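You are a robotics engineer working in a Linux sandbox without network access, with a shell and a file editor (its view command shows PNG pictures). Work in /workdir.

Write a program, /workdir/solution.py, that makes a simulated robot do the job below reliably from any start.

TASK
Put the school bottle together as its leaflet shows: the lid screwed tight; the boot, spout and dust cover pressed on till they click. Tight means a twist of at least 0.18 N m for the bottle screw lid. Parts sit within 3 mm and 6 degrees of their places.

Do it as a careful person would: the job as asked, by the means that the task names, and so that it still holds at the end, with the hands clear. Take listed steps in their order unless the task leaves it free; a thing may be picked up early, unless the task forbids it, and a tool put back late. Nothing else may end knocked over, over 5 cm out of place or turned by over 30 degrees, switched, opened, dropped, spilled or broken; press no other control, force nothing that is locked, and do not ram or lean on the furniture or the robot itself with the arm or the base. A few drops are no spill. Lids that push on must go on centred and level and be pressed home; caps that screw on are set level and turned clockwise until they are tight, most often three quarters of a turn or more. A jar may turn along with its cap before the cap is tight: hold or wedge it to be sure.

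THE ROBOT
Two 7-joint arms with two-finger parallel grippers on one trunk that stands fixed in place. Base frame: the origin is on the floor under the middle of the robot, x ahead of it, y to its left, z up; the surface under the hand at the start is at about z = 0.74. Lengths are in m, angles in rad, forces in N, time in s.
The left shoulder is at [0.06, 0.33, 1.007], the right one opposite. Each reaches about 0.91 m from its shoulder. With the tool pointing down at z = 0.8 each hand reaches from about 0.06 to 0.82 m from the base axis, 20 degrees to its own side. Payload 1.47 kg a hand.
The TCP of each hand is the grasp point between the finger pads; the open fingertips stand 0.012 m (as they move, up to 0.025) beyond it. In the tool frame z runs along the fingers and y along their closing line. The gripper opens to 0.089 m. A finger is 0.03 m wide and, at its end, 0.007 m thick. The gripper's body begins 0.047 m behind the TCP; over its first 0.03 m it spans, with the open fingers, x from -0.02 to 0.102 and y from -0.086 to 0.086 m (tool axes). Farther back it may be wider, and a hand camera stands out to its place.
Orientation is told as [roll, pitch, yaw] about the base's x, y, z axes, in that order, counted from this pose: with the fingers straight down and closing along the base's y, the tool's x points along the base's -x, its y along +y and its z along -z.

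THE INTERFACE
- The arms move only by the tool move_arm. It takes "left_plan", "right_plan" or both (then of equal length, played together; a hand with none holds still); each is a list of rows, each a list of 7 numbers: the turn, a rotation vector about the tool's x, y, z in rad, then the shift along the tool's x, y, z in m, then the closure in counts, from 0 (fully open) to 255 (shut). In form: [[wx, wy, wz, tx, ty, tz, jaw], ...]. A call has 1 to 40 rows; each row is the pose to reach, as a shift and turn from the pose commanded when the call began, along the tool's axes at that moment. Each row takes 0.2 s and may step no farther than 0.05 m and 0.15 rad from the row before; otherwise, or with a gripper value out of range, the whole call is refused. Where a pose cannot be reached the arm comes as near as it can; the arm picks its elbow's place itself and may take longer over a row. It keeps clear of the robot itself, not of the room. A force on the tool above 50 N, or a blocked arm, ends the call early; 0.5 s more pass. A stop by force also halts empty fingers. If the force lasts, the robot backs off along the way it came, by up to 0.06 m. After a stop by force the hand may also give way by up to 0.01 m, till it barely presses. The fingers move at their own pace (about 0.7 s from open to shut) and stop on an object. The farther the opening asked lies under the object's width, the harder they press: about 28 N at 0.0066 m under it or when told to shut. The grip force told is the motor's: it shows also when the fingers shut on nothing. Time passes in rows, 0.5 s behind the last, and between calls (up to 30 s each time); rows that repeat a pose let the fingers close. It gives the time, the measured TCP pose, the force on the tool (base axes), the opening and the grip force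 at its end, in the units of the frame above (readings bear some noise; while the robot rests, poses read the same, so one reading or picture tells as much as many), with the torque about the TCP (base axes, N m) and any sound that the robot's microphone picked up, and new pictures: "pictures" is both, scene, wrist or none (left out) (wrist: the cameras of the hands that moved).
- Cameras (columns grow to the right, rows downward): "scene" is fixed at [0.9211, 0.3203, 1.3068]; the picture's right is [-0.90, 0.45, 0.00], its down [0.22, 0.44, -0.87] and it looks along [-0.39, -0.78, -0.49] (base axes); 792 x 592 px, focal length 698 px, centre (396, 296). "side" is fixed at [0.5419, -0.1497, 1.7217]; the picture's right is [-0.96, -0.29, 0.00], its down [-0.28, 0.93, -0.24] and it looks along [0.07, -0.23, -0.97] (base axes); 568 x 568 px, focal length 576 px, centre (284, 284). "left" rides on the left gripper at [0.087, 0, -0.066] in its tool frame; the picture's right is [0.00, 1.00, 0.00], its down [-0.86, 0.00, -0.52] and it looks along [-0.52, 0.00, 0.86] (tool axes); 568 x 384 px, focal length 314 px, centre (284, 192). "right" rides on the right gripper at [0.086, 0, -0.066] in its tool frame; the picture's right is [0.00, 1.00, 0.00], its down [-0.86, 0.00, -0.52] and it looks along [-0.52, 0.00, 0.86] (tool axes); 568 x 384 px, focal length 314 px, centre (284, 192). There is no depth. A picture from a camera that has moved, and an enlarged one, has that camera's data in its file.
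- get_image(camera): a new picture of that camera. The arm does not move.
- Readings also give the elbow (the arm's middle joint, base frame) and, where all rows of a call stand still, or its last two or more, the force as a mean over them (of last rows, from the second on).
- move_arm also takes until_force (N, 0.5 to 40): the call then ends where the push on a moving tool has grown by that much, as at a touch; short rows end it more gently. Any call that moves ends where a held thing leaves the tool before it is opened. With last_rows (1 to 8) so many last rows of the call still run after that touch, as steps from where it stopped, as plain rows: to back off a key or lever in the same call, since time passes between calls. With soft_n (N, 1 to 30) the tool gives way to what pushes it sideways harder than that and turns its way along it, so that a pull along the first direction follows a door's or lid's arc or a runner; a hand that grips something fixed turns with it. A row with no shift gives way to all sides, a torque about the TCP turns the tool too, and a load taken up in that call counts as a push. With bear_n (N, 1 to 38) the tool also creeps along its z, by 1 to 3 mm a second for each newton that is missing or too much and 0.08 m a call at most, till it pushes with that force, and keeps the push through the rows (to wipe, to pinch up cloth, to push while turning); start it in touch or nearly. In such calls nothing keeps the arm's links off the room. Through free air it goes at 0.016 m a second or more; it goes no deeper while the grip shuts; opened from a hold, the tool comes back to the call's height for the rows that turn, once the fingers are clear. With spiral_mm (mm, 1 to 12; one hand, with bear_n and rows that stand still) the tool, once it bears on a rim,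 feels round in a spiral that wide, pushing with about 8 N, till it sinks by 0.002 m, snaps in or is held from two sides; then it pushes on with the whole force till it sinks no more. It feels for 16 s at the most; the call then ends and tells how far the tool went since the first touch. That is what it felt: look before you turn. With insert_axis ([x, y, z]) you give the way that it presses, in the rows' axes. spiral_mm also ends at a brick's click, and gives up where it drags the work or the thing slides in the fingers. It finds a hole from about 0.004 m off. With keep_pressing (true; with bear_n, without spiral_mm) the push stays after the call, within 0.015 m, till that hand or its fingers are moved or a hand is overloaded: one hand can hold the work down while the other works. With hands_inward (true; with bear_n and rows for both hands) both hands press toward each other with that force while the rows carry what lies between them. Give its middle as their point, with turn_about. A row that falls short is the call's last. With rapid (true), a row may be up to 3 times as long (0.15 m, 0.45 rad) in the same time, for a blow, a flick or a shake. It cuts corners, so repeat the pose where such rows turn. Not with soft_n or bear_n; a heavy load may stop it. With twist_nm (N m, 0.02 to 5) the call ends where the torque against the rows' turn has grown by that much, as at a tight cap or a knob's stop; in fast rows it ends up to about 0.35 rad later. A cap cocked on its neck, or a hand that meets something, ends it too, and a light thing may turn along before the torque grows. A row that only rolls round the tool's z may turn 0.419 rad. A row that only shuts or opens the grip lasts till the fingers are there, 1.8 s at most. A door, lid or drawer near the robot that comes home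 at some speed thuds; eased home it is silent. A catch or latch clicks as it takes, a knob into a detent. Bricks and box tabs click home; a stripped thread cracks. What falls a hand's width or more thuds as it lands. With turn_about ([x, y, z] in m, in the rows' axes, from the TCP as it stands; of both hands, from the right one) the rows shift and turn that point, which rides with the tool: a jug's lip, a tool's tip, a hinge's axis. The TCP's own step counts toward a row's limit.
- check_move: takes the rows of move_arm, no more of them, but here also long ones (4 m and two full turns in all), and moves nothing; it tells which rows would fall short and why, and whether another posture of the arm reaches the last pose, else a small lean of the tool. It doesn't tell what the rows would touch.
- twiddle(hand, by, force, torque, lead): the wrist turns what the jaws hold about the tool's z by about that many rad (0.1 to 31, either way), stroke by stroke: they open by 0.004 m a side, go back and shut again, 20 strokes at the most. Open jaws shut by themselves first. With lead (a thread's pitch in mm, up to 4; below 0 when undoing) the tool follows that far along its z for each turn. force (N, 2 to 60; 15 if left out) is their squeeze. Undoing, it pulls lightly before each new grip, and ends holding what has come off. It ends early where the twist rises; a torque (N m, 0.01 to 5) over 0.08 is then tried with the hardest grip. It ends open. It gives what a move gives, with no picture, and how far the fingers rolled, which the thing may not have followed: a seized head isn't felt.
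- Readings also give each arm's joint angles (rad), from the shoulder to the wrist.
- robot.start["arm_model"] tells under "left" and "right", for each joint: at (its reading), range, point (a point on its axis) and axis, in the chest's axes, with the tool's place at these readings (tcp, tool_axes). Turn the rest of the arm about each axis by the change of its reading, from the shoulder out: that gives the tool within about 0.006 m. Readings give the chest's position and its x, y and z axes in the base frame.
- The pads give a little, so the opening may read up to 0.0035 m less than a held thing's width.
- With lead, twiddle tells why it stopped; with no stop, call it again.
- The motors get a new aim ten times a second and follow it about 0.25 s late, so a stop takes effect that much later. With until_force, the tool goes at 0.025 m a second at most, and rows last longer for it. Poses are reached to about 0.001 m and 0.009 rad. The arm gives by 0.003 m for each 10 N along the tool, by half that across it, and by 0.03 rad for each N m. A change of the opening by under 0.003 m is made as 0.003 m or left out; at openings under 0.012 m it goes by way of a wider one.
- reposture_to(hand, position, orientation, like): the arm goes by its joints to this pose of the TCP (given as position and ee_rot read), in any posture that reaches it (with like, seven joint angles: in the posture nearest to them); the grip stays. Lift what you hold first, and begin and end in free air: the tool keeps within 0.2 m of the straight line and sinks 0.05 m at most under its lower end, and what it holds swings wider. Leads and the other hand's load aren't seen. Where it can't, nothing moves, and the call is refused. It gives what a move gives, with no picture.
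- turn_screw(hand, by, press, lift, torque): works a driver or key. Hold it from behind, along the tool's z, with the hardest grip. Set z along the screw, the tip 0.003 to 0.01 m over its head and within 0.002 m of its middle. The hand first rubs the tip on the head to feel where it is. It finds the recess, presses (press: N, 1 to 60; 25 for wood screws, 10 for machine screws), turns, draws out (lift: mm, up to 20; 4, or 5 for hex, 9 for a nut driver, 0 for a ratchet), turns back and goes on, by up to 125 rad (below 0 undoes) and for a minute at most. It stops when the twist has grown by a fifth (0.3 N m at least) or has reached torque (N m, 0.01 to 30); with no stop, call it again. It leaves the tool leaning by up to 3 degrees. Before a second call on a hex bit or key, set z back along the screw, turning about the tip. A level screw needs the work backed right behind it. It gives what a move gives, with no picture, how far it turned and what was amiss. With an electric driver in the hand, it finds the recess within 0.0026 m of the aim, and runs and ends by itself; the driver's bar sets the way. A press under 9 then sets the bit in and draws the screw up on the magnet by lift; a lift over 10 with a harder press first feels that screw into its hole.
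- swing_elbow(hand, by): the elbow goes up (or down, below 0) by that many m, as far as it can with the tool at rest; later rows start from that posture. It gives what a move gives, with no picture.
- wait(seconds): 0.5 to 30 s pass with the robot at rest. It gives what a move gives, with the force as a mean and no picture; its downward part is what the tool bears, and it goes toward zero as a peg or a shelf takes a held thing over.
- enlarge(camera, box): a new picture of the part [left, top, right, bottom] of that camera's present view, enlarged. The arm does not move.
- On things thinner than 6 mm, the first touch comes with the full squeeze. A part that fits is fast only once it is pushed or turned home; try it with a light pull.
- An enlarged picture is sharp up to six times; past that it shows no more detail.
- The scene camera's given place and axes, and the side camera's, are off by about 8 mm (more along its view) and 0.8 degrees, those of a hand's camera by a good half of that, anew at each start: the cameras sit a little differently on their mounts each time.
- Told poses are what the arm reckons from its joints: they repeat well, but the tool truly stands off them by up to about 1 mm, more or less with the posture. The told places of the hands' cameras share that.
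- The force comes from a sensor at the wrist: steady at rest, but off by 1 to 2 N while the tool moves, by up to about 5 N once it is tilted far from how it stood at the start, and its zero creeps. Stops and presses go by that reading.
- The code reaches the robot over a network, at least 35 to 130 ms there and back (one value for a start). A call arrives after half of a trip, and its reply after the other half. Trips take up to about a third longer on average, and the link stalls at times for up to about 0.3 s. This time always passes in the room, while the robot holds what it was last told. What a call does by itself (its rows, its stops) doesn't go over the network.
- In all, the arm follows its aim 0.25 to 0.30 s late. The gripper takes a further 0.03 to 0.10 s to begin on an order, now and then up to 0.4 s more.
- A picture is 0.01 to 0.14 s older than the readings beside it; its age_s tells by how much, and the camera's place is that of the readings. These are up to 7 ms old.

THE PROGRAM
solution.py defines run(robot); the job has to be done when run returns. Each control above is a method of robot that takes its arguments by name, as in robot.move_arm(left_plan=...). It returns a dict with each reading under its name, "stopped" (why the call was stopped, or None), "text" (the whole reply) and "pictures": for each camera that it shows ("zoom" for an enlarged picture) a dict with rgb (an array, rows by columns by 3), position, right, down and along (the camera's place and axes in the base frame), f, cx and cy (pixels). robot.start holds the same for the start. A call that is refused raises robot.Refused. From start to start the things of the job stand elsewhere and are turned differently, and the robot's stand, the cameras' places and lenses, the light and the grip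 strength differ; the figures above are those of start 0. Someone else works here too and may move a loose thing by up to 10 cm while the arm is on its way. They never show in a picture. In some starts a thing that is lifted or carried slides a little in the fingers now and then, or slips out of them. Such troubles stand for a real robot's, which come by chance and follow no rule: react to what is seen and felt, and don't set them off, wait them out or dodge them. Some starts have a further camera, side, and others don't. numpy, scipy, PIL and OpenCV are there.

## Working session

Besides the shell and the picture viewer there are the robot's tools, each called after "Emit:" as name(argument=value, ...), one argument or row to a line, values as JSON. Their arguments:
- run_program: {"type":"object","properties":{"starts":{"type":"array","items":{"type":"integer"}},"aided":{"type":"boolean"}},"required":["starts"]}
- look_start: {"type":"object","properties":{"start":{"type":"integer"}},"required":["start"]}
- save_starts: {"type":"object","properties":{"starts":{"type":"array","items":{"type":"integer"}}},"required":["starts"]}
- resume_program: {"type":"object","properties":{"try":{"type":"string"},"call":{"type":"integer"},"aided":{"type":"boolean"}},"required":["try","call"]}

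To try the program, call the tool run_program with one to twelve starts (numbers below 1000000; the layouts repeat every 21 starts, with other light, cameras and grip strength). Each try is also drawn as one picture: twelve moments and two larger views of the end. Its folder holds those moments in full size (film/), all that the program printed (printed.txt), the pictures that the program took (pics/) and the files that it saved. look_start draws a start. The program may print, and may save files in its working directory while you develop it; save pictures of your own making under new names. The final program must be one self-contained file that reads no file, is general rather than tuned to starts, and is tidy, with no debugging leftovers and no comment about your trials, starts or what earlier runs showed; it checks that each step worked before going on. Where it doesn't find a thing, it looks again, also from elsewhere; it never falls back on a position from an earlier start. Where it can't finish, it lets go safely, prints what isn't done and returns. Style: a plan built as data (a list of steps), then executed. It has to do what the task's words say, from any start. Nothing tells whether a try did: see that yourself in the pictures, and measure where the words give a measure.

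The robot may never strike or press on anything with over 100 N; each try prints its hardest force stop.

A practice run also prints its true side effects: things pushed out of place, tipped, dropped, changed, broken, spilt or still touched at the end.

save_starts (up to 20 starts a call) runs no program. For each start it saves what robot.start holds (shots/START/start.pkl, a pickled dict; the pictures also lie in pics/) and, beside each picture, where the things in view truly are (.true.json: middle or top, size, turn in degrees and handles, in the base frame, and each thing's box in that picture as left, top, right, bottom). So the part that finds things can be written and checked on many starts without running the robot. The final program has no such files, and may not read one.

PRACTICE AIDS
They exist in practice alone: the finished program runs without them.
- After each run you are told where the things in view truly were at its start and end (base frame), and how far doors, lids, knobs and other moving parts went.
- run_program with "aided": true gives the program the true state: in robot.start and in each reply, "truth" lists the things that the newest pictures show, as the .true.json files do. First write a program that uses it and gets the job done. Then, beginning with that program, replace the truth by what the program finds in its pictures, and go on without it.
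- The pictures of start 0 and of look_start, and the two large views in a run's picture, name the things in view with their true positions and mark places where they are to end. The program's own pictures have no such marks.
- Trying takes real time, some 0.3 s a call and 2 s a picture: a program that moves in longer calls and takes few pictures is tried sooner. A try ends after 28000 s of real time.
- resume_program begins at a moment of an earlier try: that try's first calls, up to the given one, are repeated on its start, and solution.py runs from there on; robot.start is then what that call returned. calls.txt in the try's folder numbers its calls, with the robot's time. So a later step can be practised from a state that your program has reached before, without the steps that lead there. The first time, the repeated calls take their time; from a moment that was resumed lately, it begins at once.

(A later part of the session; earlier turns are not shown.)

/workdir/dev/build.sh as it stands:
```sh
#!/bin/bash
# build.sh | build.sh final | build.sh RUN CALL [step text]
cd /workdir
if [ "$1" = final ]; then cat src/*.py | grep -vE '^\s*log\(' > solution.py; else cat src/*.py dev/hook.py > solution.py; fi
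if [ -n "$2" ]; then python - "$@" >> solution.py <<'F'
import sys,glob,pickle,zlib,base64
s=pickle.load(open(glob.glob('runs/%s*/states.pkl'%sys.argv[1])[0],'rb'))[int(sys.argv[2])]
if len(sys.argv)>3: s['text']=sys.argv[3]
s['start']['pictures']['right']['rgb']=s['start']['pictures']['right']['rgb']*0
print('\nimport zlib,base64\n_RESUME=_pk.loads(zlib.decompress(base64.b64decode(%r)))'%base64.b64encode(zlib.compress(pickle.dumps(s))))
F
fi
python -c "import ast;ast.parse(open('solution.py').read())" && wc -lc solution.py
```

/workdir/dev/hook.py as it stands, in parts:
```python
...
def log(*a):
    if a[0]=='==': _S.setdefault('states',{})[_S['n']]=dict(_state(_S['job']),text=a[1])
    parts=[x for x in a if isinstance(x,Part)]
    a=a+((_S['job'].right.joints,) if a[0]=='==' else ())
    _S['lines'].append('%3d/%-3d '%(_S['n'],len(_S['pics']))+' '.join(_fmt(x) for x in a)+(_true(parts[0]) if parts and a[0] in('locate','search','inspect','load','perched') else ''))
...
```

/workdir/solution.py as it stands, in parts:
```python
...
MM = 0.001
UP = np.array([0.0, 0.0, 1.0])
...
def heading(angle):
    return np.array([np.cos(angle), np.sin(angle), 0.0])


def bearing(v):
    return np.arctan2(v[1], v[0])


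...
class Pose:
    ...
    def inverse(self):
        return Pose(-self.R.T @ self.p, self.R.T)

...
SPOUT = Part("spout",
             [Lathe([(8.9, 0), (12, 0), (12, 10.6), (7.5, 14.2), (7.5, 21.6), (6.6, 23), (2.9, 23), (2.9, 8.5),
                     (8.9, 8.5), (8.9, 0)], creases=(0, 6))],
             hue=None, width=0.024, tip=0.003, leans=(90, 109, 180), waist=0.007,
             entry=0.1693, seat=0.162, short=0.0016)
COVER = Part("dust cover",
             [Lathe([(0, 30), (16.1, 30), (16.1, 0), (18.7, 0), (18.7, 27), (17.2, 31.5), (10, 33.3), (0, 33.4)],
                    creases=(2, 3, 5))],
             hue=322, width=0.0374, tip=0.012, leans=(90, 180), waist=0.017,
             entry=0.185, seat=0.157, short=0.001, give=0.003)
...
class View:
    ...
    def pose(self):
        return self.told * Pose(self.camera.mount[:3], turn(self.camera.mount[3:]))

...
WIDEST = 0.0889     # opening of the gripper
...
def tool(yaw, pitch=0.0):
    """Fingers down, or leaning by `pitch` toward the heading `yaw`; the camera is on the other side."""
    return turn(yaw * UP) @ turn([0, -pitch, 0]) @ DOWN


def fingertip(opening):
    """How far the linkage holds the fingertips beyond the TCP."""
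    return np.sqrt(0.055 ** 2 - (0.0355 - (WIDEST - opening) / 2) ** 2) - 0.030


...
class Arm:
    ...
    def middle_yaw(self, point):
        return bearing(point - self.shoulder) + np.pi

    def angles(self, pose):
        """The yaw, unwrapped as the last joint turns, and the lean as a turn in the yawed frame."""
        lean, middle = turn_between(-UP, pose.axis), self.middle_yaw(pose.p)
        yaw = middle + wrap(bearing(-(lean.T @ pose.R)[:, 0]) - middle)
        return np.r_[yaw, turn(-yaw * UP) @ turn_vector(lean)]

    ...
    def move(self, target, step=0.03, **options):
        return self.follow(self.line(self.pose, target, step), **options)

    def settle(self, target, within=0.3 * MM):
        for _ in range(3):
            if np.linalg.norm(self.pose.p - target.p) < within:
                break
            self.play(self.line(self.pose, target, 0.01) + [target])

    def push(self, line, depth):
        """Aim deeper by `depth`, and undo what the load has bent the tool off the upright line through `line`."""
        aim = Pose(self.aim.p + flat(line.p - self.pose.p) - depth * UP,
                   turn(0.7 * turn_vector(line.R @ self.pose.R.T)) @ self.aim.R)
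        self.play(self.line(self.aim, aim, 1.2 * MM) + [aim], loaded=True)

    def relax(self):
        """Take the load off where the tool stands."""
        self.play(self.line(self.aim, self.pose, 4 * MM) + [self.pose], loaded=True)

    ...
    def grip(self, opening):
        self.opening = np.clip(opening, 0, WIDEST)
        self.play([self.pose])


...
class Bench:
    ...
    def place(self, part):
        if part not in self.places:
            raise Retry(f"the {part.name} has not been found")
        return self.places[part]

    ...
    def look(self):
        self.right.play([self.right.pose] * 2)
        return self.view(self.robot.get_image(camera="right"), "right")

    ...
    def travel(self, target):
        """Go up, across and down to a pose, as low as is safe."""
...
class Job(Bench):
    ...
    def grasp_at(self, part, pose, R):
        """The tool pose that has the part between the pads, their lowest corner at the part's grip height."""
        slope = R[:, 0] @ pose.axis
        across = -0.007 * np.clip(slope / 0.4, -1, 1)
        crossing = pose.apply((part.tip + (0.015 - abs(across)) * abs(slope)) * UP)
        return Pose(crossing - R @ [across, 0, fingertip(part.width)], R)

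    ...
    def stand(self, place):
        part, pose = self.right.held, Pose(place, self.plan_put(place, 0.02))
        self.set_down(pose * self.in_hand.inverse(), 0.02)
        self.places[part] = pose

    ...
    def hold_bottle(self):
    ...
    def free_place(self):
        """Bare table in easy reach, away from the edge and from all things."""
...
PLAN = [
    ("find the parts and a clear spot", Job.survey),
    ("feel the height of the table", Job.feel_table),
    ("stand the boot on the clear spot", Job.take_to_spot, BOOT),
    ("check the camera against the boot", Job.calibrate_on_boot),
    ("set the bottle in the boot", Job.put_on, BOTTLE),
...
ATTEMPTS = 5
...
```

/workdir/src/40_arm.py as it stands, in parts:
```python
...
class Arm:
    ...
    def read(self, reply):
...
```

```bash
cd /workdir; for s in 1010 1016; do echo "#### $s"; awk '/== set the dust cover/{p=1} p' runs/043_start$s/log.txt | grep -v "search" | cut -c1-170 | head -48; done
```

```text
#### 1010
424/88  == set the dust cover over the spout [-0.47 0.52 0.94 1.59 -0.44 1.26 0.69]
424/88  grasp dust cover -1.40 [0.00 0.00 0.00] 0.0394
430/90  locate dust cover [559.3 -292.7 740.4] 0.94 0.94
435/92  locate dust cover [559.0 -292.2 740.4] 0.94 0.94
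439/92  closed dust cover 0.0349 24.50 [0.30 0.30 -0.10] [-0.56 0.49 0.65 2.10 -0.46 0.69 1.73]
446/94    either [-0.86 -0.78 -0.00] [0.10 -0.00 -0.00] 0.84 [-0.71 -0.81 -0.21] [0.15 -0.02 -0.00] 0.84
446/94  load dust cover 0.84 0.86
447/95  locate assembled bottle [612.2 -183.7 740.4] 0.84 0.68
452/95  lowered dust cover [0.29 0.25 1.42] [0.30 -0.10 0.20] 0.0371
455/96  there assembled bottle 0.84
461/98    either [0.10 0.07 0.00] [-0.00 -0.00 -0.00] 0.78 [0.33 -0.38 0.72] [-0.28 -0.16 -0.00] 0.81
461/98  inspect dust cover [612.3 -184.3 740.4] 0.56 off [0.11 -0.06 0.00] 0.0123 0.78 0.88
461/98  == press the dust cover home [-0.41 0.47 0.83 1.58 -0.36 1.25 1.65]
464/100 locate assembled bottle [612.2 -184.4 740.4] 0.84 0.57
470/100   press [0.07 -0.13 1.94] [0.2 -0.2 4.2] 0.0000
471/100   press [0.27 -0.13 1.84] [-0.5 -0.3 7.2] 0.0000
472/100   press [0.77 0.07 1.64] [-0.9 -0.6 9.9] 0.0000
473/100    ! heard: snap [-0.40 0.47 0.82 1.61 -0.36 1.22 1.66]
473/100   press [0.07 -0.13 0.54] [-1.3 -1.4 12.2] 0.0000
474/100   press [0.57 0.17 0.54] [-1.8 -2.0 15.8] 0.0000
475/100    ! heard: pop [-0.40 0.47 0.82 1.61 -0.36 1.22 1.65]
475/100   press [0.87 0.07 0.44] [-1.3 -2.0 18.2] 0.0000
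476/100   press [0.57 -0.13 0.24] [-1.4 -2.1 22.4] 0.0000
477/100   press [0.57 0.57 0.24] [-1.5 -2.7 25.4] 0.0000
478/100   press [0.47 0.47 0.14] [-0.9 -2.6 29.5] 0.0000
479/100   press [0.77 0.47 0.14] [-1.4 -1.8 31.9] 0.0000
480/100   press [0.77 0.57 0.04] [-1.1 -2.5 36.0] 0.0000
481/100   press [0.57 0.57 0.04] [0.5 -1.6 38.4] 0.0000
482/100   press [0.67 0.47 0.04] [0.0 -0.8 41.1] 0.0000
484/100 RETRY the dust cover did not click home
518/110 locate assembled bottle [613.7 -183.8 740.4] 0.83 0.61
522/110   press [0.11 0.19 0.53] [-0.40 0.60 2.70] 0.0000
523/110   press [0.71 0.09 0.43] [-1.1 0.5 7.5] 0.0000
524/110   press [0.51 0.19 0.33] [-1.4 -0.1 10.3] 0.0000
525/110   press [0.41 0.09 0.23] [-0.5 0.4 13.9] 0.0000
526/110   press [0.61 -0.01 0.23] [-0.9 0.0 17.0] 0.0000
527/110   press [0.61 0.09 0.13] [-0.5 -0.4 19.7] 0.0000
528/110   press [0.71 0.29 0.13] [-2.0 -1.4 24.5] 0.0000
529/110   press [0.31 0.39 0.23] [-0.6 -0.4 26.5] 0.0000
530/110   press [0.61 0.49 0.23] [-2.4 -1.5 31.8] 0.0000
531/110   press [0.61 0.29 0.13] [-0.6 -0.6 33.6] 0.0000
532/110   press [0.61 0.39 0.13] [-0.8 -1.3 37.9] 0.0000
533/110   press [0.61 0.49 0.13] [-1.2 -0.6 40.9] 0.0000
535/110 RETRY the dust cover did not click home
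569/120 locate assembled bottle [614.1 -184.2 740.4] 0.82 0.46
574/120   press [0.12 -0.24 0.53] [-0.4 -0.2 3.3] 0.0000
575/120   press [0.32 0.06 0.43] [-0.7 -0.9 7.6] 0.0000
576/120   press [0.52 0.16 0.43] [-0.9 -1.7 10.8] 0.0000
#### 1016
647/152 == set the dust cover over the spout [-0.17 0.15 0.23 1.88 -0.04 1.11 -0.91]
647/152 grasp dust cover 1.00 [0.00 0.00 0.00] 0.0006
653/154 locate dust cover [710.4 -327.2 740.0] 0.82 0.96
658/156 locate dust cover [710.6 -326.9 740.0] 0.85 0.93
660/156 closed dust cover 0.0340 22.90 [-1.30 -0.40 0.10] [-0.12 0.85 0.17 1.36 -0.16 0.95 -0.92]
667/158   either [-1.28 -1.50 -0.00] [0.28 0.20 -0.00] 0.34 [1.4 -0.8 -5.2] [-0.16 -0.11 0.00] 0.83
667/158 load dust cover 0.83 0.82
668/159 locate assembled bottle [574.5 -310.0 740.0] 0.64 0.88
673/159 lowered dust cover [-0.10 0.66 2.25] [-0.90 -0.40 0.30] 0.0363
676/160 there assembled bottle 0.62
682/162   either [-0.08 -0.05 0.00] [0.00 -0.00 -0.00] 0.74 [0.32 0.47 1.25] [-0.21 -0.10 -0.00] 0.94
682/162 inspect dust cover [574.0 -311.7 740.0] 0.61 off [0.32 0.47 1.25] 0.23 0.94 0.76
682/162 == press the dust cover home [-0.17 0.16 0.23 1.85 -0.04 1.14 -0.95]
686/164 locate assembled bottle [574.1 -311.5 740.0] 0.70 0.70
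692/164   press [0.35 0.04 2.23] [-1.70 -0.40 2.80] 0.0000
693/164   press [0.15 0.34 1.93] [-2.5 -0.9 7.2] 0.0000
694/164   press [0.45 -0.26 1.73] [-2.8 -0.2 9.7] 0.0000
695/164   press [1.35 -0.26 1.23] [-2.4 -1.1 12.1] 0.0000
696/164    ! heard: snap [-0.17 0.16 0.22 1.88 -0.04 1.10 -0.95]
696/164   press [0.35 0.24 0.63] [-3.8 -0.9 15.6] 0.0000
697/164    ! heard: pop [-0.17 0.16 0.22 1.89 -0.04 1.09 -0.95]
697/164   press [0.35 0.04 0.43] [-3.6 -0.4 18.6] 0.0000
698/164   press [0.45 0.14 0.33] [-3.9 -0.6 21.7] 0.0000
699/164   press [0.65 0.24 0.33] [-4.1 -0.2 24.5] 0.0000
700/164   press [0.85 0.04 0.23] [-4.7 0.0 28.5] 0.0000
701/164   press [0.85 0.14 0.13] [-3.4 -0.2 30.7] 0.0000
702/164   press [0.85 0.34 0.13] [-4.2 -0.8 35.3] 0.0000
703/164   press [0.85 0.24 0.13] [-4.6 0.3 37.5] 0.0000
704/164   press [0.95 0.24 0.13] [-3.8 -0.1 39.9] 0.0000
705/164   press [0.95 0.14 0.03] [-3.0 0.5 43.8] 0.0000
707/164 RETRY the dust cover did not click home
742/174 locate assembled bottle [574.8 -311.0 740.0] 0.84 0.52
746/174   press [0.44 0.47 0.73] [-2.1 -0.2 3.3] 0.0000
747/174   press [0.64 -0.03 0.63] [-2.5 -0.2 7.2] 0.0000
748/174   press [0.24 0.17 0.53] [-2.7 0.0 9.8] 0.0000
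749/174   press [0.54 0.37 0.43] [-3.8 0.0 14.3] 0.0000
750/174   press [1.24 0.27 0.53] [-4.5 -0.2 17.2] 0.0000
751/174   press [0.34 -0.13 0.53] [-3.2 0.3 20.5] 0.0000
752/174   press [0.54 -0.13 0.53] [-3.5 0.3 23.4] 0.0000
753/174   press [0.64 -0.03 0.53] [-4.5 -0.1 27.3] 0.0000
754/174   press [0.84 -0.03 0.53] [-5.3 -0.3 30.5] 0.0000
755/174   press [1.04 0.27 0.43] [-4.7 -0.5 33.6] 0.0000
756/174   press [1.04 0.27 0.43] [-4.1 0.2 36.8] 0.0000
757/174   press [1.04 0.27 0.33] [-2.9 0.1 39.2] 0.0000
758/174   press [1.04 0.17 0.33] [-2.7 0.6 42.9] 0.0000
760/174 RETRY the dust cover did not click home
790/182 RETRY the assembled bottle has not been found
819/190 RETRY the assembled bottle has not been found
```

```bash
cd /workdir; python - <<'F'
import glob,re
for f in sorted(glob.glob('runs/*/log.txt')):
    L=open(f).read().split('\n'); step=''
    for i,l in enumerate(L):
        if '==' in l: step=l.split('==')[1].split('[')[0].strip()
        if 'heard' in l and 'pop' in l:
            print('##',f[5:-8],step)
            for m in L[max(0,i-5):i+5]:
                print('   ',re.sub(r'\[(-?\d+\.\d+ ){6}-?\d+\.\d+\]','',m)[:110])
F
```

```text
## 023_start4 press the spout on
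    325/66  press [-0.14 0.31 -2.68] [1.40 -1.74 1.55] [1.1 -0.3 24.1]
    326/66  press [0.06 0.21 -2.78] [1.7 -4.0 3.6] [0.1 0.1 27.4]
    327/66  press [0.16 0.31 -2.78] [0.7 -3.6 3.6] [-1.4 -0.5 30.5]
    328/66     ! heard: snap
    328/66  press [0.6 0.6 -3.4] [0.5 1.7 -3.5] [-3.2 -0.9 34.7]
    329/66     ! heard: pop
    334/68  inspect spout [639.5 -181.1 740.0] 0.63 0.71 free [0.21 0.02 1.63] 0.16 1.00 level [-1.10 0.47 0.00] 0
    334/68  == press the dust cover on
    334/68  grasp dust cover -1.60 [0.00 0.00 0.00] 0.14
    339/70  locate dust cover [582.8 -269.8 740.0] 0.83 1.00 T[583 -270 740] tilt 0
## 025_start1 press the spout home
    329/74  press [0.75 -0.45 2.20] [-4.9 1.0 2.0] [-0.8 0.7 6.4]
    330/74  press [0.35 -0.05 2.00] [-5.7 -2.9 2.0] [-0.6 0.4 9.6]
    331/74  press [0.65 -0.15 1.90] [-2.36 -1.56 2.00] [-2.2 0.9 13.5]
    332/74  press [0.55 -0.15 1.80] [-1.4 -6.9 -5.0] [-1.6 0.5 18.3]
    333/74  press [0.95 -0.35 1.70] [2.94 -0.61 -3.00] [-2.2 1.1 22.5]
    334/74     ! heard: snap, pop
    334/74  press [0.35 0.25 0.60] [-2.57 -2.53 -2.00] [-1.0 1.0 23.6]
    335/74     ! heard: snap
    336/74  == set the dust cover over the spout
    336/74  grasp dust cover -0.0000 [0.00 0.00 0.00] 0.0007
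## 032_start7 press the spout home
    402/80    press [0.29 0.27 1.68] [-1.0 -0.2 22.7]
    403/80    press [0.69 0.37 1.58] [-1.4 -0.9 25.7]
    404/80     ! heard: snap 
    404/80    press [0.29 0.17 0.38] [-0.8 -0.4 28.0]
    405/80    press [0.39 0.27 0.28] [-1.8 -0.5 30.8]
    406/80     ! heard: pop 
    406/80    press [0.49 0.37 0.18] [-3.6 -1.7 35.1]
    407/80     ! heard: snap 
    407/80    press [0.39 0.37 0.08] [-2.0 -0.7 36.9]
    408/80    press [0.79 0.47 0.08] [-3.5 -1.5 41.9]
## 032_start9 press the spout home
    725/178   press [0.18 -0.62 0.70] [-0.5 0.6 4.0]
    726/178   press [0.48 -0.22 0.50] [-1.5 -0.1 9.3]
    727/178   press [0.88 0.18 0.60] [-1.7 0.4 12.4]
    728/178   press [0.78 -0.02 0.50] [-1.9 0.4 16.9]
    729/178   press [0.88 -0.02 0.40] [-1.2 0.3 20.0]
    730/178    ! heard: snap, pop 
    730/178   press [0.28 -0.02 -0.80] [-2.9 0.5 23.4]
    731/178    ! heard: snap 
    731/178   press [0.48 -0.02 -0.80] [-2.9 0.1 27.0]
    732/178   press [0.68 -0.02 -0.90] [-4.2 0.2 31.0]
## 033_start17 press the spout home
    379/80    press [0.20 -0.18 1.69] [-1.8 1.5 10.2]
    380/80    press [0.40 -0.08 1.59] [-3.1 0.6 14.2]
    381/80    press [0.30 -0.08 1.59] [-2.9 0.4 17.9]
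    382/80    press [0.90 -0.38 1.39] [-4.2 1.7 24.4]
    383/80    press [0.90 0.02 1.29] [-3.9 0.3 27.7]
    384/80     ! heard: snap, pop 
    384/80    press [0.40 0.02 0.49] [-3.7 0.7 31.1]
    385/80     ! heard: snap 
    385/80    press [0.50 -0.18 0.39] [-3.6 1.2 35.0]
    386/80    press [0.70 -0.18 0.39] [-3.3 0.8 40.7]
## 033_start18 press the spout home
    394/78  == press the spout home 
    397/80  locate assembled bottle [411.6 -404.6 739.7] 0.72 0.91
    403/80    press [0.60 0.00 1.81] [-1.1 1.9 4.7]
    404/80    press [0.40 -0.10 1.71] [-2.5 1.9 10.6]
    405/80    press [0.60 0.20 1.61] [-3.3 1.1 14.7]
    406/80     ! heard: snap, pop 
    406/80    press [0.50 0.30 1.21] [-5.5 1.3 22.6]
    407/80    press [0.40 -0.20 0.41] [-3.1 3.1 21.5]
    408/80     ! heard: snap 
    408/80    press [0.50 -0.20 0.41] [-3.9 2.8 25.4]
## 041_start150 press the spout home
    473/113   press [0.31 0.07 1.80] [-0.6 -0.1 8.2]
    474/113   press [0.71 0.77 1.70] [-2.0 -1.0 11.8]
    475/113    ! heard: snap 
    475/113   press [0.01 0.67 0.60] [-1.1 0.2 14.3]
    476/113   press [0.11 0.57 0.60] [-1.7 0.5 17.3]
    477/113    ! heard: pop 
    477/113   press [0.31 0.37 0.40] [-1.9 0.2 22.1]
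    478/113    ! heard: snap 
    478/113   press [0.31 0.37 0.40] [-3.2 -0.3 25.6]
    479/113   press [0.41 0.67 0.30] [-2.7 -1.2 28.6]
## 043_start1010 press the dust cover home
    471/100   press [0.27 -0.13 1.84] [-0.5 -0.3 7.2] 0.0000
    472/100   press [0.77 0.07 1.64] [-0.9 -0.6 9.9] 0.0000
    473/100    ! heard: snap 
    473/100   press [0.07 -0.13 0.54] [-1.3 -1.4 12.2] 0.0000
    474/100   press [0.57 0.17 0.54] [-1.8 -2.0 15.8] 0.0000
    475/100    ! heard: pop 
    475/100   press [0.87 0.07 0.44] [-1.3 -2.0 18.2] 0.0000
    476/100   press [0.57 -0.13 0.24] [-1.4 -2.1 22.4] 0.0000
    477/100   press [0.57 0.57 0.24] [-1.5 -2.7 25.4] 0.0000
    478/100   press [0.47 0.47 0.14] [-0.9 -2.6 29.5] 0.0000
## 043_start1015 press the spout home
    391/86  locate assembled bottle [638.2 -179.6 740.1] 0.80 0.85
    396/86    press [-0.23 0.26 1.80] [0.1 -1.2 3.4] 0.0000
    397/86    press [0.37 0.76 2.00] [-0.7 -2.0 7.8] 0.0000
    398/86    press [0.27 0.46 1.80] [-1.3 -1.5 10.3] 0.0000
    399/86    press [-0.03 -0.14 1.50] [-0.6 -0.9 13.8] 0.0000
    400/86     ! heard: snap, pop 
    400/86    press [0.17 -0.14 0.30] [-1.8 -1.3 15.5] 0.0000
    401/86     ! heard: snap 
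    401/86    press [0.67 0.16 0.30] [-2.5 -2.5 20.4] 0.0000
    402/86    press [0.47 0.16 0.20] [-2.4 -3.1 22.7] 0.0000
## 043_start1016 press the dust cover home
    693/164   press [0.15 0.34 1.93] [-2.5 -0.9 7.2] 0.0000
    694/164   press [0.45 -0.26 1.73] [-2.8 -0.2 9.7] 0.0000
    695/164   press [1.35 -0.26 1.23] [-2.4 -1.1 12.1] 0.0000
    696/164    ! heard: snap 
    696/164   press [0.35 0.24 0.63] [-3.8 -0.9 15.6] 0.0000
    697/164    ! heard: pop 
    697/164   press [0.35 0.04 0.43] [-3.6 -0.4 18.6] 0.0000
    698/164   press [0.45 0.14 0.33] [-3.9 -0.6 21.7] 0.0000
    699/164   press [0.65 0.24 0.33] [-4.1 -0.2 24.5] 0.0000
    700/164   press [0.85 0.04 0.23] [-4.7 0.0 28.5] 0.0000
## 043_start1018 press the spout home
    473/104   press [0.39 0.02 1.80] [0.1 0.6 4.0] 0.0000
    474/104   press [0.49 -0.08 1.70] [0.0 -0.1 9.4] 0.0000
    475/104   press [0.69 0.22 1.50] [0.1 0.1 13.4] 0.0000
    476/104    ! heard: snap 
    476/104   press [0.19 0.02 0.70] [-0.7 1.4 17.3] 0.0000
    477/104    ! heard: pop 
    477/104   press [0.49 -0.18 0.40] [-2.0 1.0 20.7] 0.0000
    478/104    ! heard: snap 
    478/104   press [0.39 0.02 0.40] [-1.9 1.0 24.7] 0.0000
    479/104   press [0.69 0.02 0.30] [-3.7 0.7 31.0] 0.0000
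```

```bash
cd /workdir; cat dev/t5.py; python dev/t5.py cover 033 041 043 2>&1 | cut -c1-200 | tail -40
```

```text
import glob,re,sys
for f in sorted(sum((glob.glob('runs/%s*/log.txt'%r) for r in sys.argv[2:]),[])):
    s=open(f).read(); i=s.find('== press the '+sys.argv[1])
    if i<0: continue
    out=[]
    for l in s[i:].split('\n')[1:]:
        if '==' in l or 'RETRY' in l: break
        if 'heard' in l: out.append('*'+re.search(r'heard: ([a-z, ]+)',l).group(1).strip()+'*')
        m=re.search(r' press \[(.*?)\] \[(.*?)\]',l)
        if m: out.append('%.1f/%.0f'%(float(m[1].split()[2]),float(m[2].split()[2])))
    print(f[5:-8].replace('start',''),*out[:16])
```

```bash
cd /workdir; python dev/t5.py dust 033 041 043 2>&1 | cut -c1-150 | tail -40; echo; python dev/t5.py spout 041 043 | cut -c1-170; python - <<'F'
import pickle
F
grep -i -h "pop" runs/043_start1010/calls.txt | head -3; ls runs/043_start1010; tail -5 runs/043_start1010/printed.txt
```

```text
033_11 1.7/3 1.5/8 1.5/11 1.3/15 1.1/19 1.1/22 *snap* 0.3/24 0.3/28 0.2/32
033_12 2.0/6 1.9/8 1.8/10 1.6/14 1.5/16 *snap* 0.4/18 0.4/21 0.3/24
033_13 1.7/3 1.5/8 1.4/11 1.3/15 0.7/19 *snap* -0.1/21 -0.2/25 -0.2/30
033_14 2.8/3 2.7/7 2.6/9 2.6/13 2.4/15 *snap* 1.5/17 1.4/21 1.4/24
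033_15 1.7/4 1.6/8 1.4/10 1.3/14 1.2/17 *snap* 0.3/20 0.3/23 0.2/26
033_16 1.4/4 1.3/9 0.9/12 *snap* 0.1/16 0.2/20 0.1/24
033_17 1.5/5 1.3/10 1.1/14 1.0/18 *snap* 0.0/22 -0.1/25 -0.1/32
033_18 1.5/4 1.3/10 1.3/13 1.1/17 1.0/23 *snap* 0.2/25 0.1/30 0.1/34
041_108 3.0/3 2.8/7 2.6/11 *snap* 2.1/13 1.5/17 1.5/20
041_113 1.6/5 1.4/9 1.2/13 *snap* 0.2/17 0.2/20 0.1/24
041_120 1.9/3 1.7/7 1.6/10 1.3/13 1.1/17 *snap* 0.3/20 0.3/23 0.2/26
041_134 1.8/4 1.6/9 1.6/13 *snap* 0.6/15 0.5/20 0.4/22
041_150 1.8/4 1.6/9 1.3/12 1.2/16 1.1/20 1.2/23 *snap* 0.0/26 0.0/29 0.1/34
041_161 1.6/5 1.5/8 1.4/10 *snap* 0.4/12 0.3/16 0.3/19
041_170 1.8/4 1.6/8 1.7/10 1.6/13 1.3/17 *snap* 0.6/18 0.3/22 0.3/26
041_172 1.7/3 1.5/7 1.4/9 1.3/14 1.2/16 1.2/18 *snap* 0.1/20 0.1/23 0.0/26
041_185 1.6/4 1.3/9 1.1/14 *snap* 0.1/17 0.1/21 0.0/25
041_19 1.7/4 1.4/9 1.3/12 1.1/16 *snap* 0.2/19 0.0/23 -0.1/28
041_195 1.9/4 1.6/10 1.4/14 *snap* 0.5/16 0.3/21 0.2/25
043_1009 1.5/4 1.3/10 *snap* 0.1/12 0.4/18 0.2/21
043_1010 1.9/4 1.8/7 1.6/10 *snap* 0.5/12 0.5/16 *pop* 0.4/18 0.2/22 0.2/25 0.1/30 0.1/32 0.0/36 0.0/38 0.0/41
043_1011 2.2/4 2.0/8 1.8/11 1.6/14 *snap* 0.6/16 0.6/19 0.5/24
043_1012 0.9/4 0.8/7 0.7/10 0.6/13 0.5/16 0.5/18 0.4/22 0.4/25 *snap* -0.5/27 -0.5/30 -0.6/33
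043_1013 1.6/5 1.4/9 1.3/12 *snap* 0.3/16 0.2/18 0.1/21
043_1014 1.7/4 1.6/9 1.5/13 1.4/16 1.1/21 *snap* 0.0/23 0.0/28 -0.1/32
043_1015 1.6/3 1.5/7 1.3/10 1.1/14 0.9/16 *snap* 0.1/17 0.1/21 0.1/23
043_1016 2.2/3 1.9/7 1.7/10 1.2/12 *snap* 0.6/16 *pop* 0.4/19 0.3/22 0.3/24 0.2/28 0.1/31 0.1/35 0.1/38 0.1/40 0.0/44
043_1017 1.5/6 1.4/10 1.2/14 1.1/19 0.8/23 *snap* 0.2/25 -0.1/30 -0.1/34
043_1018 1.5/4 1.3/10 1.1/13 *snap* 0.4/16 0.3/21 0.2/24
043_1019 1.5/4 1.3/9 1.1/12 1.0/16 *snap* 0.0/21 -0.1/24 -0.2/30
043_1020 1.9/3 1.8/7 1.6/9 1.5/14 1.4/15 *snap* 0.2/17 0.3/22 0.2/24

041_108 2.2/5 2.2/8 2.1/13
041_113 1.9/6 1.8/10 2.0/13 1.8/19 1.8/22 *snap* 1.5/25 0.4/28 0.4/32
041_120 2.3/3 1.8/8 1.8/10 1.7/14 1.5/17 *snap* 0.8/19 0.8/23 0.6/25
041_134 2.2/4 2.1/9 2.0/13 1.9/17 1.8/20 *snap* 0.6/22 0.6/27 0.5/30
041_150 1.9/3 1.8/8 1.7/12 *snap* 0.6/14 0.6/17 *pop* 0.4/22 *snap* 0.4/26 0.3/29 0.3/33 0.4/36 0.4/41
041_161 2.0/5 2.0/8 1.9/10 1.8/14 1.7/17 *snap* 0.6/19 0.6/23 0.4/26
041_170 0.8/3 0.8/8 1.0/12
041_172 2.0/3 1.9/7 1.9/9 *snap* 0.6/12 0.5/15 0.5/18
041_185 1.8/4 1.7/10 1.6/14 1.5/19 1.4/23 *snap* 0.6/25 0.5/31 0.3/34
041_19 2.0/6 1.9/9 1.8/12 1.7/17 1.6/20 *snap* 0.6/24 0.6/27 0.5/31
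041_195 1.9/4 1.7/10 1.6/14 1.4/19 *snap* 0.6/21 0.5/26 0.5/30
043_1009 2.2/6 1.8/9 1.7/13 *snap* 0.7/16 0.7/21 0.6/24
043_1010 1.8/3 1.9/7 1.8/11 1.8/14 1.7/17 1.7/20 *snap* 0.7/23 0.6/26 0.6/30
043_1011 1.2/3 1.1/8 1.0/11
043_1012 1.4/3 1.3/7 1.4/10 1.3/14 1.3/16 *snap* 0.4/18 0.4/22 0.3/24
043_1013 2.0/5 1.9/9 2.0/13 1.9/17 1.8/20 1.7/23 *snap* 0.6/26 0.5/29 0.5/34
043_1014 2.0/4 1.9/10 1.8/13 1.6/18 *snap* 0.6/19 0.6/23 0.4/28
043_1015 1.8/3 2.0/8 1.8/10 1.5/14 *snap, pop* 0.3/16 *snap* 0.3/20 0.2/23 0.2/25 0.1/30 0.2/32 0.1/36 0.1/39 0.1/43
043_1016 2.2/4 2.1/7 2.0/10 1.8/14 1.7/16 *snap* 0.9/19 0.9/22 0.8/24
043_1017 1.8/4 1.7/10 1.6/13 1.4/18 1.3/22 *snap* 0.3/26 0.2/29 0.2/33
043_1018 1.8/4 1.7/9 1.5/13 *snap* 0.7/17 *pop* 0.4/21 *snap* 0.4/25 0.3/31 0.4/34 0.3/40 0.3/43
043_1019 1.8/5 1.6/9 1.5/13 1.5/19 1.5/23 1.3/26 *snap* 0.1/30 0.0/34 0.0/39
043_1020 2.1/3 2.0/6 1.9/9 1.7/13 1.7/16 1.6/19 1.5/21 1.5/24 *snap* 0.5/27 0.5/29 0.4/33
calls.txt
film
film.png
log.txt
pics
pics.pkl
printed.txt
solution.py
states.pkl
press the dust cover home: the dust cover did not click home
press the dust cover home: the dust cover did not click home
press the dust cover home: the dust cover did not click home
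press the dust cover home: the dust cover did not click home
not done: press the dust cover home; take the hands clear
```

```bash
cd /workdir; cat > dev/pull.py <<'F'

def _pull(job, part, height):
    arm=job.right; foot=job.place(job.work).p
    arm.opening=part.width+0.014
    job.travel(Pose(foot+(job.work.height+0.035)*UP, tool(arm.middle_yaw(foot)+1.0)))
    g=job.grasp_at(part, Pose(foot+height*UP), tool(arm.middle_yaw(foot)+1.0))
    arm.move(g, step=0.004, until_force=6); arm.settle(g)
    arm.grip(part.width-0.012)
    log('gripped',part,arm.width,arm.squeeze,arm.force)
    for k in range(14):
        arm.push(g,-1.5*MM)
        log('  pull',(arm.pose.p-g.p)*1e3,arm.force,arm.width)
        if arm.pose.p[2]-g.p[2]>0.012: break
    arm.relax()
    arm.move(g+0.05*UP,step=0.004)
    log('up',arm.width,arm.squeeze,arm.force)
    arm.held,job.in_hand=part,g.inverse()*Pose(foot+height*UP)
    job.look()
    job.stand(job.free_place())
def _exp(job):
    job.hold_bottle()
    _pull(job,COVER,COVER.seat)
    _pull(job,SPOUT,SPOUT.seat)
PLAN[:]=[("press the dust cover home",_exp)]; ATTEMPTS=1
F
dev/build.sh 043_start1010 461; cat dev/pull.py >> solution.py
```

```text
  1721 295813 solution.py
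```

Emit:
resume_program(
  try="043_start1010",
  call=484,
)

```text
start 1010: the program ran to its end; ended at 880 s after 64 calls; force stops 0; side effects: kid bottle is still touched; picture: runs/044_start1010/film.png
truly, at the start (base frame, m): bottle boot middle [0.613, -0.411, 0.755], turned -118.0 degrees; grip band middle [0.542, -0.485, 0.751], turned -13.0 degrees; carry loop middle [0.429, -0.412, 0.744], turned -95.0 degrees; fruit basket insert middle [0.735, -0.311, 0.771], turned -58.0 degrees; school bottle middle [0.694, -0.155, 0.813], turned -113.0 degrees; bottle screw lid middle [0.672, -0.486, 0.755], turned -118.0 degrees; drinking spout middle [0.652, -0.296, 0.752], turned -119.0 degrees; dust cover middle [0.558, -0.291, 0.757], turned -133.0 degrees; green felt marker middle [0.302, -0.588, 0.748], turned -41.0 degrees; pink felt marker middle [0.338, -0.624, 0.748], turned -48.0 degrees; red felt marker middle [0.383, -0.668, 0.748], turned -43.0 degrees; blue felt marker middle [0.419, -0.705, 0.748], turned -49.0 degrees; yellow marker cap middle [0.238, -0.691, 0.759], turned -45.0 degrees; purple marker cap middle [0.194, -0.648, 0.759], turned -45.0 degrees; pink marker cap middle [0.198, -0.731, 0.759], turned -45.0 degrees; red marker cap middle [0.154, -0.687, 0.759], turned -45.0 degrees
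truly, at the end (base frame, m): bottle boot middle [0.613, -0.182, 0.756], turned -54.0 degrees; grip band middle [0.613, -0.183, 0.826], turned 20.0 degrees; carry loop middle [0.604, -0.191, 0.874], turned -133.0 degrees; fruit basket insert middle [0.613, -0.182, 0.864], turned -40.0 degrees; school bottle middle [0.613, -0.182, 0.819], turned -113.0 degrees; bottle screw lid middle [0.613, -0.182, 0.896], turned -2.0 degrees; drinking spout middle [0.511, -0.549, 0.752], turned -159.0 degrees; dust cover middle [0.442, -0.469, 0.757], turned -159.0 degrees; red felt marker middle [0.383, -0.668, 0.748], turned -43.0 degrees; blue felt marker middle [0.419, -0.705, 0.748], turned -49.0 degrees; pink felt marker middle [0.338, -0.624, 0.748], turned -48.0 degrees; green felt marker middle [0.302, -0.588, 0.748], turned -41.0 degrees; school bottle leaflet middle [0.786, -0.687, 0.873], turned -129.0 degrees; yellow marker cap middle [0.238, -0.691, 0.759], turned -45.0 degrees; purple marker cap middle [0.194, -0.648, 0.759], turned -45.0 degrees; pink marker cap middle [0.198, -0.731, 0.759], turned -45.0 degrees
done
```

```bash
cd /workdir; cut -c1-130 runs/044_start1010/log.txt
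```

```text
  1/0   == press the dust cover home [-0.39 0.45 0.80 1.59 -0.34 1.24 1.64]
 11/2   locate assembled bottle [613.7 -184.0 740.4] 0.82 0.53
 13/2   left [0.05 -0.10 -0.13] 0.0529 27.70 [1.40 0.90 1.40]
 20/2   gripped dust cover 0.0374 27.60 [-1.60 0.70 0.50]
 21/2     pull [0.19 -0.03 1.14] [-0.90 0.60 -2.40] 0.0374
 22/2     pull [-0.21 -0.13 1.84] [-0.1 0.1 -3.7] 0.0374
 23/2     pull [-0.2 -0.0 3.2] [-0.3 0.0 -5.9] 0.0374
 24/2     pull [0.7 0.8 4.1] [0.0 -0.8 -6.9] 0.0374
 25/2      ! heard: pop [-0.64 0.72 1.22 1.60 -0.68 1.32 -0.58]
 25/2     pull [-0.5 -0.3 8.5] [0.10 0.20 -0.60] 0.0374
 26/2     pull [0.8 0.2 9.4] [-0.10 -0.20 -0.40] 0.0374
 27/2     pull [-0.7 -0.4 10.7] [0.20 0.20 -0.50] 0.0374
 28/2     pull [0.4 0.3 11.9] [0.00 0.00 -0.50] 0.0374
 29/2     pull [-0.3 -0.2 13.8] [0.00 0.10 -0.60] 0.0374
 31/2   up 0.0374 28.00 [0.10 0.10 -0.60]
 36/3   stand [0.50 -0.20 -0.06] 0.0374 [-1.69 0.65 1.30 2.41 -0.96 0.79 -0.32]
 43/3   gripped spout 0.0238 28.40 [-0.30 0.20 -0.10]
 44/3     pull [-0.71 0.07 0.26] [-0.30 0.30 -2.10] 0.0238
 45/3     pull [0.59 0.17 1.36] [-0.9 0.0 -4.6] 0.0238
 46/3     pull [-0.11 -0.13 2.86] [-0.4 -0.3 -5.6] 0.0238
 47/3     pull [-0.0 0.6 4.0] [-0.2 -1.2 -6.7] 0.0238
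 48/3     pull [0.2 -0.5 4.9] [0.3 -0.6 -8.1] 0.0238
 49/3     pull [0.5 -0.0 6.1] [0.3 -1.1 -9.3] 0.0238
 50/3     pull [-0.3 -0.4 7.0] [1.2 -1.5 -10.3] 0.0238
 51/3     pull [0.3 0.4 8.2] [1.0 -1.9 -11.4] 0.0238
 52/3     pull [-0.6 -0.2 9.0] [1.6 -1.8 -12.2] 0.0238
 53/3     pull [0.2 -0.0 10.4] [1.3 -2.3 -13.4] 0.0238
 54/3     pull [0.4 0.1 11.2] [1.4 -2.5 -14.1] 0.0238
 55/3     pull [-0.4 -0.5 12.2] [1.7 -2.3 -15.1] 0.0238
 57/3      ! heard: pop, snap [-0.61 0.66 1.22 1.52 -0.62 1.40 -0.62]
 57/3   up 0.0238 27.70 [0.00 0.10 -0.40]
 62/4   stand [0.60 -0.10 -0.55] 0.0238 [-1.38 0.72 0.98 2.05 -0.84 0.84 -0.44]
cpu 4
```

```bash
cd /workdir; sed -n '470,486p' runs/043_start1010/calls.txt | cut -c1-200; echo; head -5 runs/044_start1010/calls.txt | cut -c1-200; wc -l runs/044_start1010/calls.txt; sed -n '470,488p' runs/044_start1010/calls.txt | cut -c1-200; grep -n heard runs/043_start1010/log.txt runs/043_start1016/log.txt | cut -c1-90; python dev/t5.py bottle 043_start1010 043_start1016
```

```text
470 735.0 s move_arm
471 736.5 s move_arm
472 737.9 s move_arm
473 739.3 s move_arm
474 740.8 s move_arm
475 742.1 s move_arm
476 743.6 s move_arm
477 745.0 s move_arm
478 746.4 s move_arm
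479 747.8 s move_arm
480 749.2 s move_arm
481 750.6 s move_arm
482 752.0 s move_arm
483 754.4 s move_arm
484 755.6 s move_arm
485 756.6 s move_arm
486 757.5 s move_arm

1 3.1 s move_arm
2 4.1 s move_arm
3 5.7 s move_arm
4 6.7 s move_arm
5 6.8 s get_image
548 runs/044_start1010/calls.txt
470 735.0 s move_arm
471 736.5 s move_arm
472 737.9 s move_arm
473 739.3 s move_arm
474 740.8 s move_arm
475 742.1 s move_arm
476 743.6 s move_arm
477 745.0 s move_arm
478 746.4 s move_arm
479 747.8 s move_arm
480 749.2 s move_arm
481 750.6 s move_arm
482 752.0 s move_arm
483 754.4 s move_arm
484 755.6 s move_arm
485 756.7 s wait
486 758.0 s move_arm
487 759.4 s move_arm
488 763.5 s move_arm
runs/043_start1010/log.txt:43:109/26     ! heard: snap [-0.71 1.00 1.42 1.65 -1.01 1.41 -1
runs/043_start1010/log.txt:169:416/86     ! heard: snap [-0.49 0.52 0.95 1.62 -0.45 1.22 0
runs/043_start1010/log.txt:192:473/100    ! heard: snap [-0.40 0.47 0.82 1.61 -0.36 1.22 1
runs/043_start1010/log.txt:195:475/100    ! heard: pop [-0.40 0.47 0.82 1.61 -0.36 1.22 1.
runs/043_start1016/log.txt:46:106/26     ! heard: snap [-1.14 0.92 1.51 1.92 -0.96 1.32 -1
runs/043_start1016/log.txt:89:206/52     ! heard: thud stopped in row 6 (right hand): the 
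runs/043_start1016/log.txt:230:638/150    ! heard: snap [-0.18 0.17 0.23 1.90 -0.04 1.08 -
runs/043_start1016/log.txt:254:696/164    ! heard: snap [-0.17 0.16 0.22 1.88 -0.04 1.10 -
runs/043_start1016/log.txt:256:697/164    ! heard: pop [-0.17 0.16 0.22 1.89 -0.04 1.09 -0
043_1010 4.5/3 4.4/8 4.4/11 4.3/15 *snap* 3.1/17 3.0/22 1.7/22
043_1016 3.8/4 3.7/9 3.7/12 3.2/17 3.1/20 2.8/23 0.7/24 0.6/27 *snap* -0.3/30 -0.3/34 -0.3/38
```

```bash
cd /workdir; cat > dev/pullboot.py <<'F'

def _exp(job):
    arm,left=job.right,job.left
    arm.move(arm.pose+0.03*UP,step=0.005)
    job.hold_bottle()
    foot=job.place(job.work).p
    job.travel(arm.rest)
    left.move(left.pose+0.07*UP,step=0.01)
    foot=foot+0.07*UP; job.places[job.work]=Pose(foot,job.places[job.work].R)
    yaw=bearing(foot-arm.shoulder)+0.5
    g=Pose(foot+0.013*UP-0.004*heading(yaw),tool(yaw+np.pi,0.1-np.pi/2))
    arm.opening=WIDEST
    arm.move(g+(-0.12*heading(yaw)+0.15*UP))
    arm.move(g+-0.09*heading(yaw),until_force=8)
    log('in',arm.move(g,step=0.005,until_force=6),(arm.pose.p-g.p)*1e3)
    arm.grip(0.058)
    log('gripped',arm.width,arm.squeeze,arm.force)
    job.robot.get_image(camera='scene')
    for k in range(24):
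        arm.push(g,1.5*MM)
        log('  pull',(arm.pose.p-g.p)*1e3,arm.force,arm.width)
    job.robot.get_image(camera='scene')
PLAN[:]=[("press the dust cover home",_exp)]; ATTEMPTS=1
Job.retire=lambda j:None
F
dev/build.sh 043_start1010 461; cat dev/pullboot.py >> solution.py
```

```text
  1721 295813 solution.py
```

Emit:
resume_program(
  try="043_start1010",
  call=484,
)

```text
start 1010: the program ran to its end; ended at 813 s after 25 calls; force stops 0; side effects: kid bottle is still touched; picture: runs/045_start1010/film.png
truly, at the start (base frame, m): bottle boot middle [0.613, -0.411, 0.755], turned -118.0 degrees; grip band middle [0.542, -0.485, 0.751], turned -13.0 degrees; carry loop middle [0.429, -0.412, 0.744], turned -95.0 degrees; fruit basket insert middle [0.735, -0.311, 0.771], turned -58.0 degrees; school bottle middle [0.694, -0.155, 0.813], turned -113.0 degrees; bottle screw lid middle [0.672, -0.486, 0.755], turned -118.0 degrees; drinking spout middle [0.652, -0.296, 0.752], turned -119.0 degrees; dust cover middle [0.558, -0.291, 0.757], turned -133.0 degrees; green felt marker middle [0.302, -0.588, 0.748], turned -41.0 degrees; pink felt marker middle [0.338, -0.624, 0.748], turned -48.0 degrees; red felt marker middle [0.383, -0.668, 0.748], turned -43.0 degrees; blue felt marker middle [0.419, -0.705, 0.748], turned -49.0 degrees; yellow marker cap middle [0.238, -0.691, 0.759], turned -45.0 degrees; purple marker cap middle [0.194, -0.648, 0.759], turned -45.0 degrees; pink marker cap middle [0.198, -0.731, 0.759], turned -45.0 degrees; red marker cap middle [0.154, -0.687, 0.759], turned -45.0 degrees
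truly, at the end (base frame, m): bottle boot middle [0.613, -0.182, 0.755], turned -52.0 degrees; grip band middle [0.613, -0.182, 0.895], turned 20.0 degrees; carry loop middle [0.605, -0.19, 0.943], turned -133.0 degrees; school bottle middle [0.613, -0.181, 0.887], turned -112.0 degrees; bottle screw lid middle [0.613, -0.182, 0.965], turned -1.0 degrees; dust cover middle [0.613, -0.182, 0.984], turned -123.0 degrees
press the dust cover home: the right arm fell short
not done: press the dust cover home
```

Emit:
resume_program(
  try="043_start1010",
  call=473,
)

```text
start 1010: the program ran to its end; ended at 742 s after 2 calls; force stops 0; side effects: none; picture: runs/046_start1010/film.png
truly, at the start (base frame, m): bottle boot middle [0.613, -0.411, 0.755], turned -118.0 degrees; grip band middle [0.542, -0.485, 0.751], turned -13.0 degrees; carry loop middle [0.429, -0.412, 0.744], turned -95.0 degrees; fruit basket insert middle [0.735, -0.311, 0.771], turned -58.0 degrees; school bottle middle [0.694, -0.155, 0.813], turned -113.0 degrees; bottle screw lid middle [0.672, -0.486, 0.755], turned -118.0 degrees; drinking spout middle [0.652, -0.296, 0.752], turned -119.0 degrees; dust cover middle [0.558, -0.291, 0.757], turned -133.0 degrees; green felt marker middle [0.302, -0.588, 0.748], turned -41.0 degrees; pink felt marker middle [0.338, -0.624, 0.748], turned -48.0 degrees; red felt marker middle [0.383, -0.668, 0.748], turned -43.0 degrees; blue felt marker middle [0.419, -0.705, 0.748], turned -49.0 degrees; yellow marker cap middle [0.238, -0.691, 0.759], turned -45.0 degrees; purple marker cap middle [0.194, -0.648, 0.759], turned -45.0 degrees; pink marker cap middle [0.198, -0.731, 0.759], turned -45.0 degrees; red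 marker cap middle [0.154, -0.687, 0.759], turned -45.0 degrees
truly, at the end (base frame, m): bottle boot middle [0.612, -0.183, 0.755], turned -52.0 degrees; grip band middle [0.612, -0.184, 0.825], turned 21.0 degrees; carry loop middle [0.604, -0.192, 0.873], turned -133.0 degrees; fruit basket insert middle [0.612, -0.184, 0.862], turned -40.0 degrees; school bottle middle [0.612, -0.183, 0.818], turned -112.0 degrees; bottle screw lid middle [0.612, -0.183, 0.895], turned -1.0 degrees; drinking spout middle [0.612, -0.183, 0.914], turned -117.0 degrees; dust cover middle [0.612, -0.183, 0.914], turned -123.0 degrees; packed supply bin middle [0.673, 0.43, 0.906], turned -51.0 degrees; backpack middle [0.632, 0.379, 0.796], turned 135.0 degrees
press the dust cover home: the right arm fell short
not done: press the dust cover home
```

```bash
cd /workdir; for r in 045 046; do cut -c1-110 runs/${r}_start1010/log.txt; done
```

```text
  1/0   == press the dust cover home [-0.39 0.45 0.80 1.59 -0.34 1.24 1.64]
 12/2   locate assembled bottle [613.8 -184.1 740.4] 0.82 0.52
 17/2   left [0.09 -0.14 0.27] 0.0526 28.30 [1.00 0.90 1.90]
 25/2      ! right hand out of reach, approached as far as the arm can: row 3 (row 3: joint 1, 6 at its end (1
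 25/2   RETRY the right arm fell short
cpu 2
  1/0   == press the dust cover home [-0.40 0.47 0.82 1.61 -0.36 1.22 1.66]
  2/0   RETRY the right arm fell short
cpu 0
```

```bash
cd /workdir; cat > dev/exp1.py <<'F'

def _exp(job):
    arm=job.right
    for k in range(4):
        arm.read(job.robot.wait(seconds=1.4)); log('wait',arm.pose.p*1e3,arm.force,arm.moment)
    arm.read(job.robot.move_arm(right_plan=[[0,0,0,0,0,-0.004*k,255] for k in range(1,6)]+[[0,0,0,0,0,-0.02,255]]*2)); arm.aim=arm.pose; arm.opening=0
    log('free',arm.pose.p*1e3,arm.force,arm.moment)
    foot=np.array([.6122,-.1844,.7404])
    home=Pose(foot+(COVER.seat+COVER.height+fingertip(0))*UP,tool(arm.angles(arm.pose)[0]))
    for n in range(8):
        arm.settle(home+0.005*UP)
        arm.move(home+-0.003*UP,step=0.0015,until_force=3)
        out=[]
        while arm.force[2]<30:
            arm.push(home,2.5*MM)
            out.append('%.1f,%.1f,%.0f'%tuple(arm.force))
            if n<2: log('  press',(arm.pose.p-home.p)*1e3,arm.force,arm.moment)
        log(n,*out)
        arm.relax()
        if 'pop' in job.sounds: break
    log(job.sounds)
    for d in ([1,0,0],[0,1,0]):
        arm.settle(home+0.005*UP)
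        arm.move(home+-0.003*UP,step=0.0015,until_force=3)
        while arm.force[2]<20: arm.push(home,2.5*MM)
        for k in range(1,6):
            if 'pop' in job.sounds: break
            arm.push(home+k*0.7*MM*np.array(d),0)
            log('  side',(arm.pose.p-home.p)*1e3,arm.force,arm.moment)
        for k in range(3): arm.push(home,0)
        arm.relax()
PLAN[:]=[("press the dust cover home",_exp)]; ATTEMPTS=1
Job.retire=lambda j:None
F
dev/build.sh 043_start1010 461; cat dev/exp1.py >> solution.py
```

```text
  1721 295813 solution.py
```

Emit:
resume_program(
  try="043_start1010",
  call=473,
)

```text
start 1010: the program ran to its end; ended at 956 s after 156 calls; force stops 0; side effects: kid cover is still touched; picture: runs/047_start1010/film.png
truly, at the start (base frame, m): bottle boot middle [0.613, -0.411, 0.755], turned -118.0 degrees; grip band middle [0.542, -0.485, 0.751], turned -13.0 degrees; carry loop middle [0.429, -0.412, 0.744], turned -95.0 degrees; fruit basket insert middle [0.735, -0.311, 0.771], turned -58.0 degrees; school bottle middle [0.694, -0.155, 0.813], turned -113.0 degrees; bottle screw lid middle [0.672, -0.486, 0.755], turned -118.0 degrees; drinking spout middle [0.652, -0.296, 0.752], turned -119.0 degrees; dust cover middle [0.558, -0.291, 0.757], turned -133.0 degrees; green felt marker middle [0.302, -0.588, 0.748], turned -41.0 degrees; pink felt marker middle [0.338, -0.624, 0.748], turned -48.0 degrees; red felt marker middle [0.383, -0.668, 0.748], turned -43.0 degrees; blue felt marker middle [0.419, -0.705, 0.748], turned -49.0 degrees; yellow marker cap middle [0.238, -0.691, 0.759], turned -45.0 degrees; purple marker cap middle [0.194, -0.648, 0.759], turned -45.0 degrees; pink marker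 cap middle [0.198, -0.731, 0.759], turned -45.0 degrees; red marker cap middle [0.154, -0.687, 0.759], turned -45.0 degrees
truly, at the end (base frame, m): bottle boot middle [0.617, -0.179, 0.755], turned -52.0 degrees; grip band middle [0.616, -0.179, 0.825], turned 20.0 degrees; carry loop middle [0.609, -0.187, 0.873], turned -133.0 degrees; school bottle middle [0.617, -0.179, 0.818], turned -112.0 degrees; bottle screw lid middle [0.616, -0.179, 0.895], turned -1.0 degrees; dust cover middle [0.616, -0.179, 0.914], turned -122.0 degrees; marker box middle [0.643, 0.388, 0.923], turned -51.0 degrees; pencil pouch middle [0.683, 0.435, 0.937], turned -51.0 degrees; packed supply bin middle [0.673, 0.43, 0.906], turned -51.0 degrees; backpack middle [0.632, 0.379, 0.796], turned 135.0 degrees
done
```

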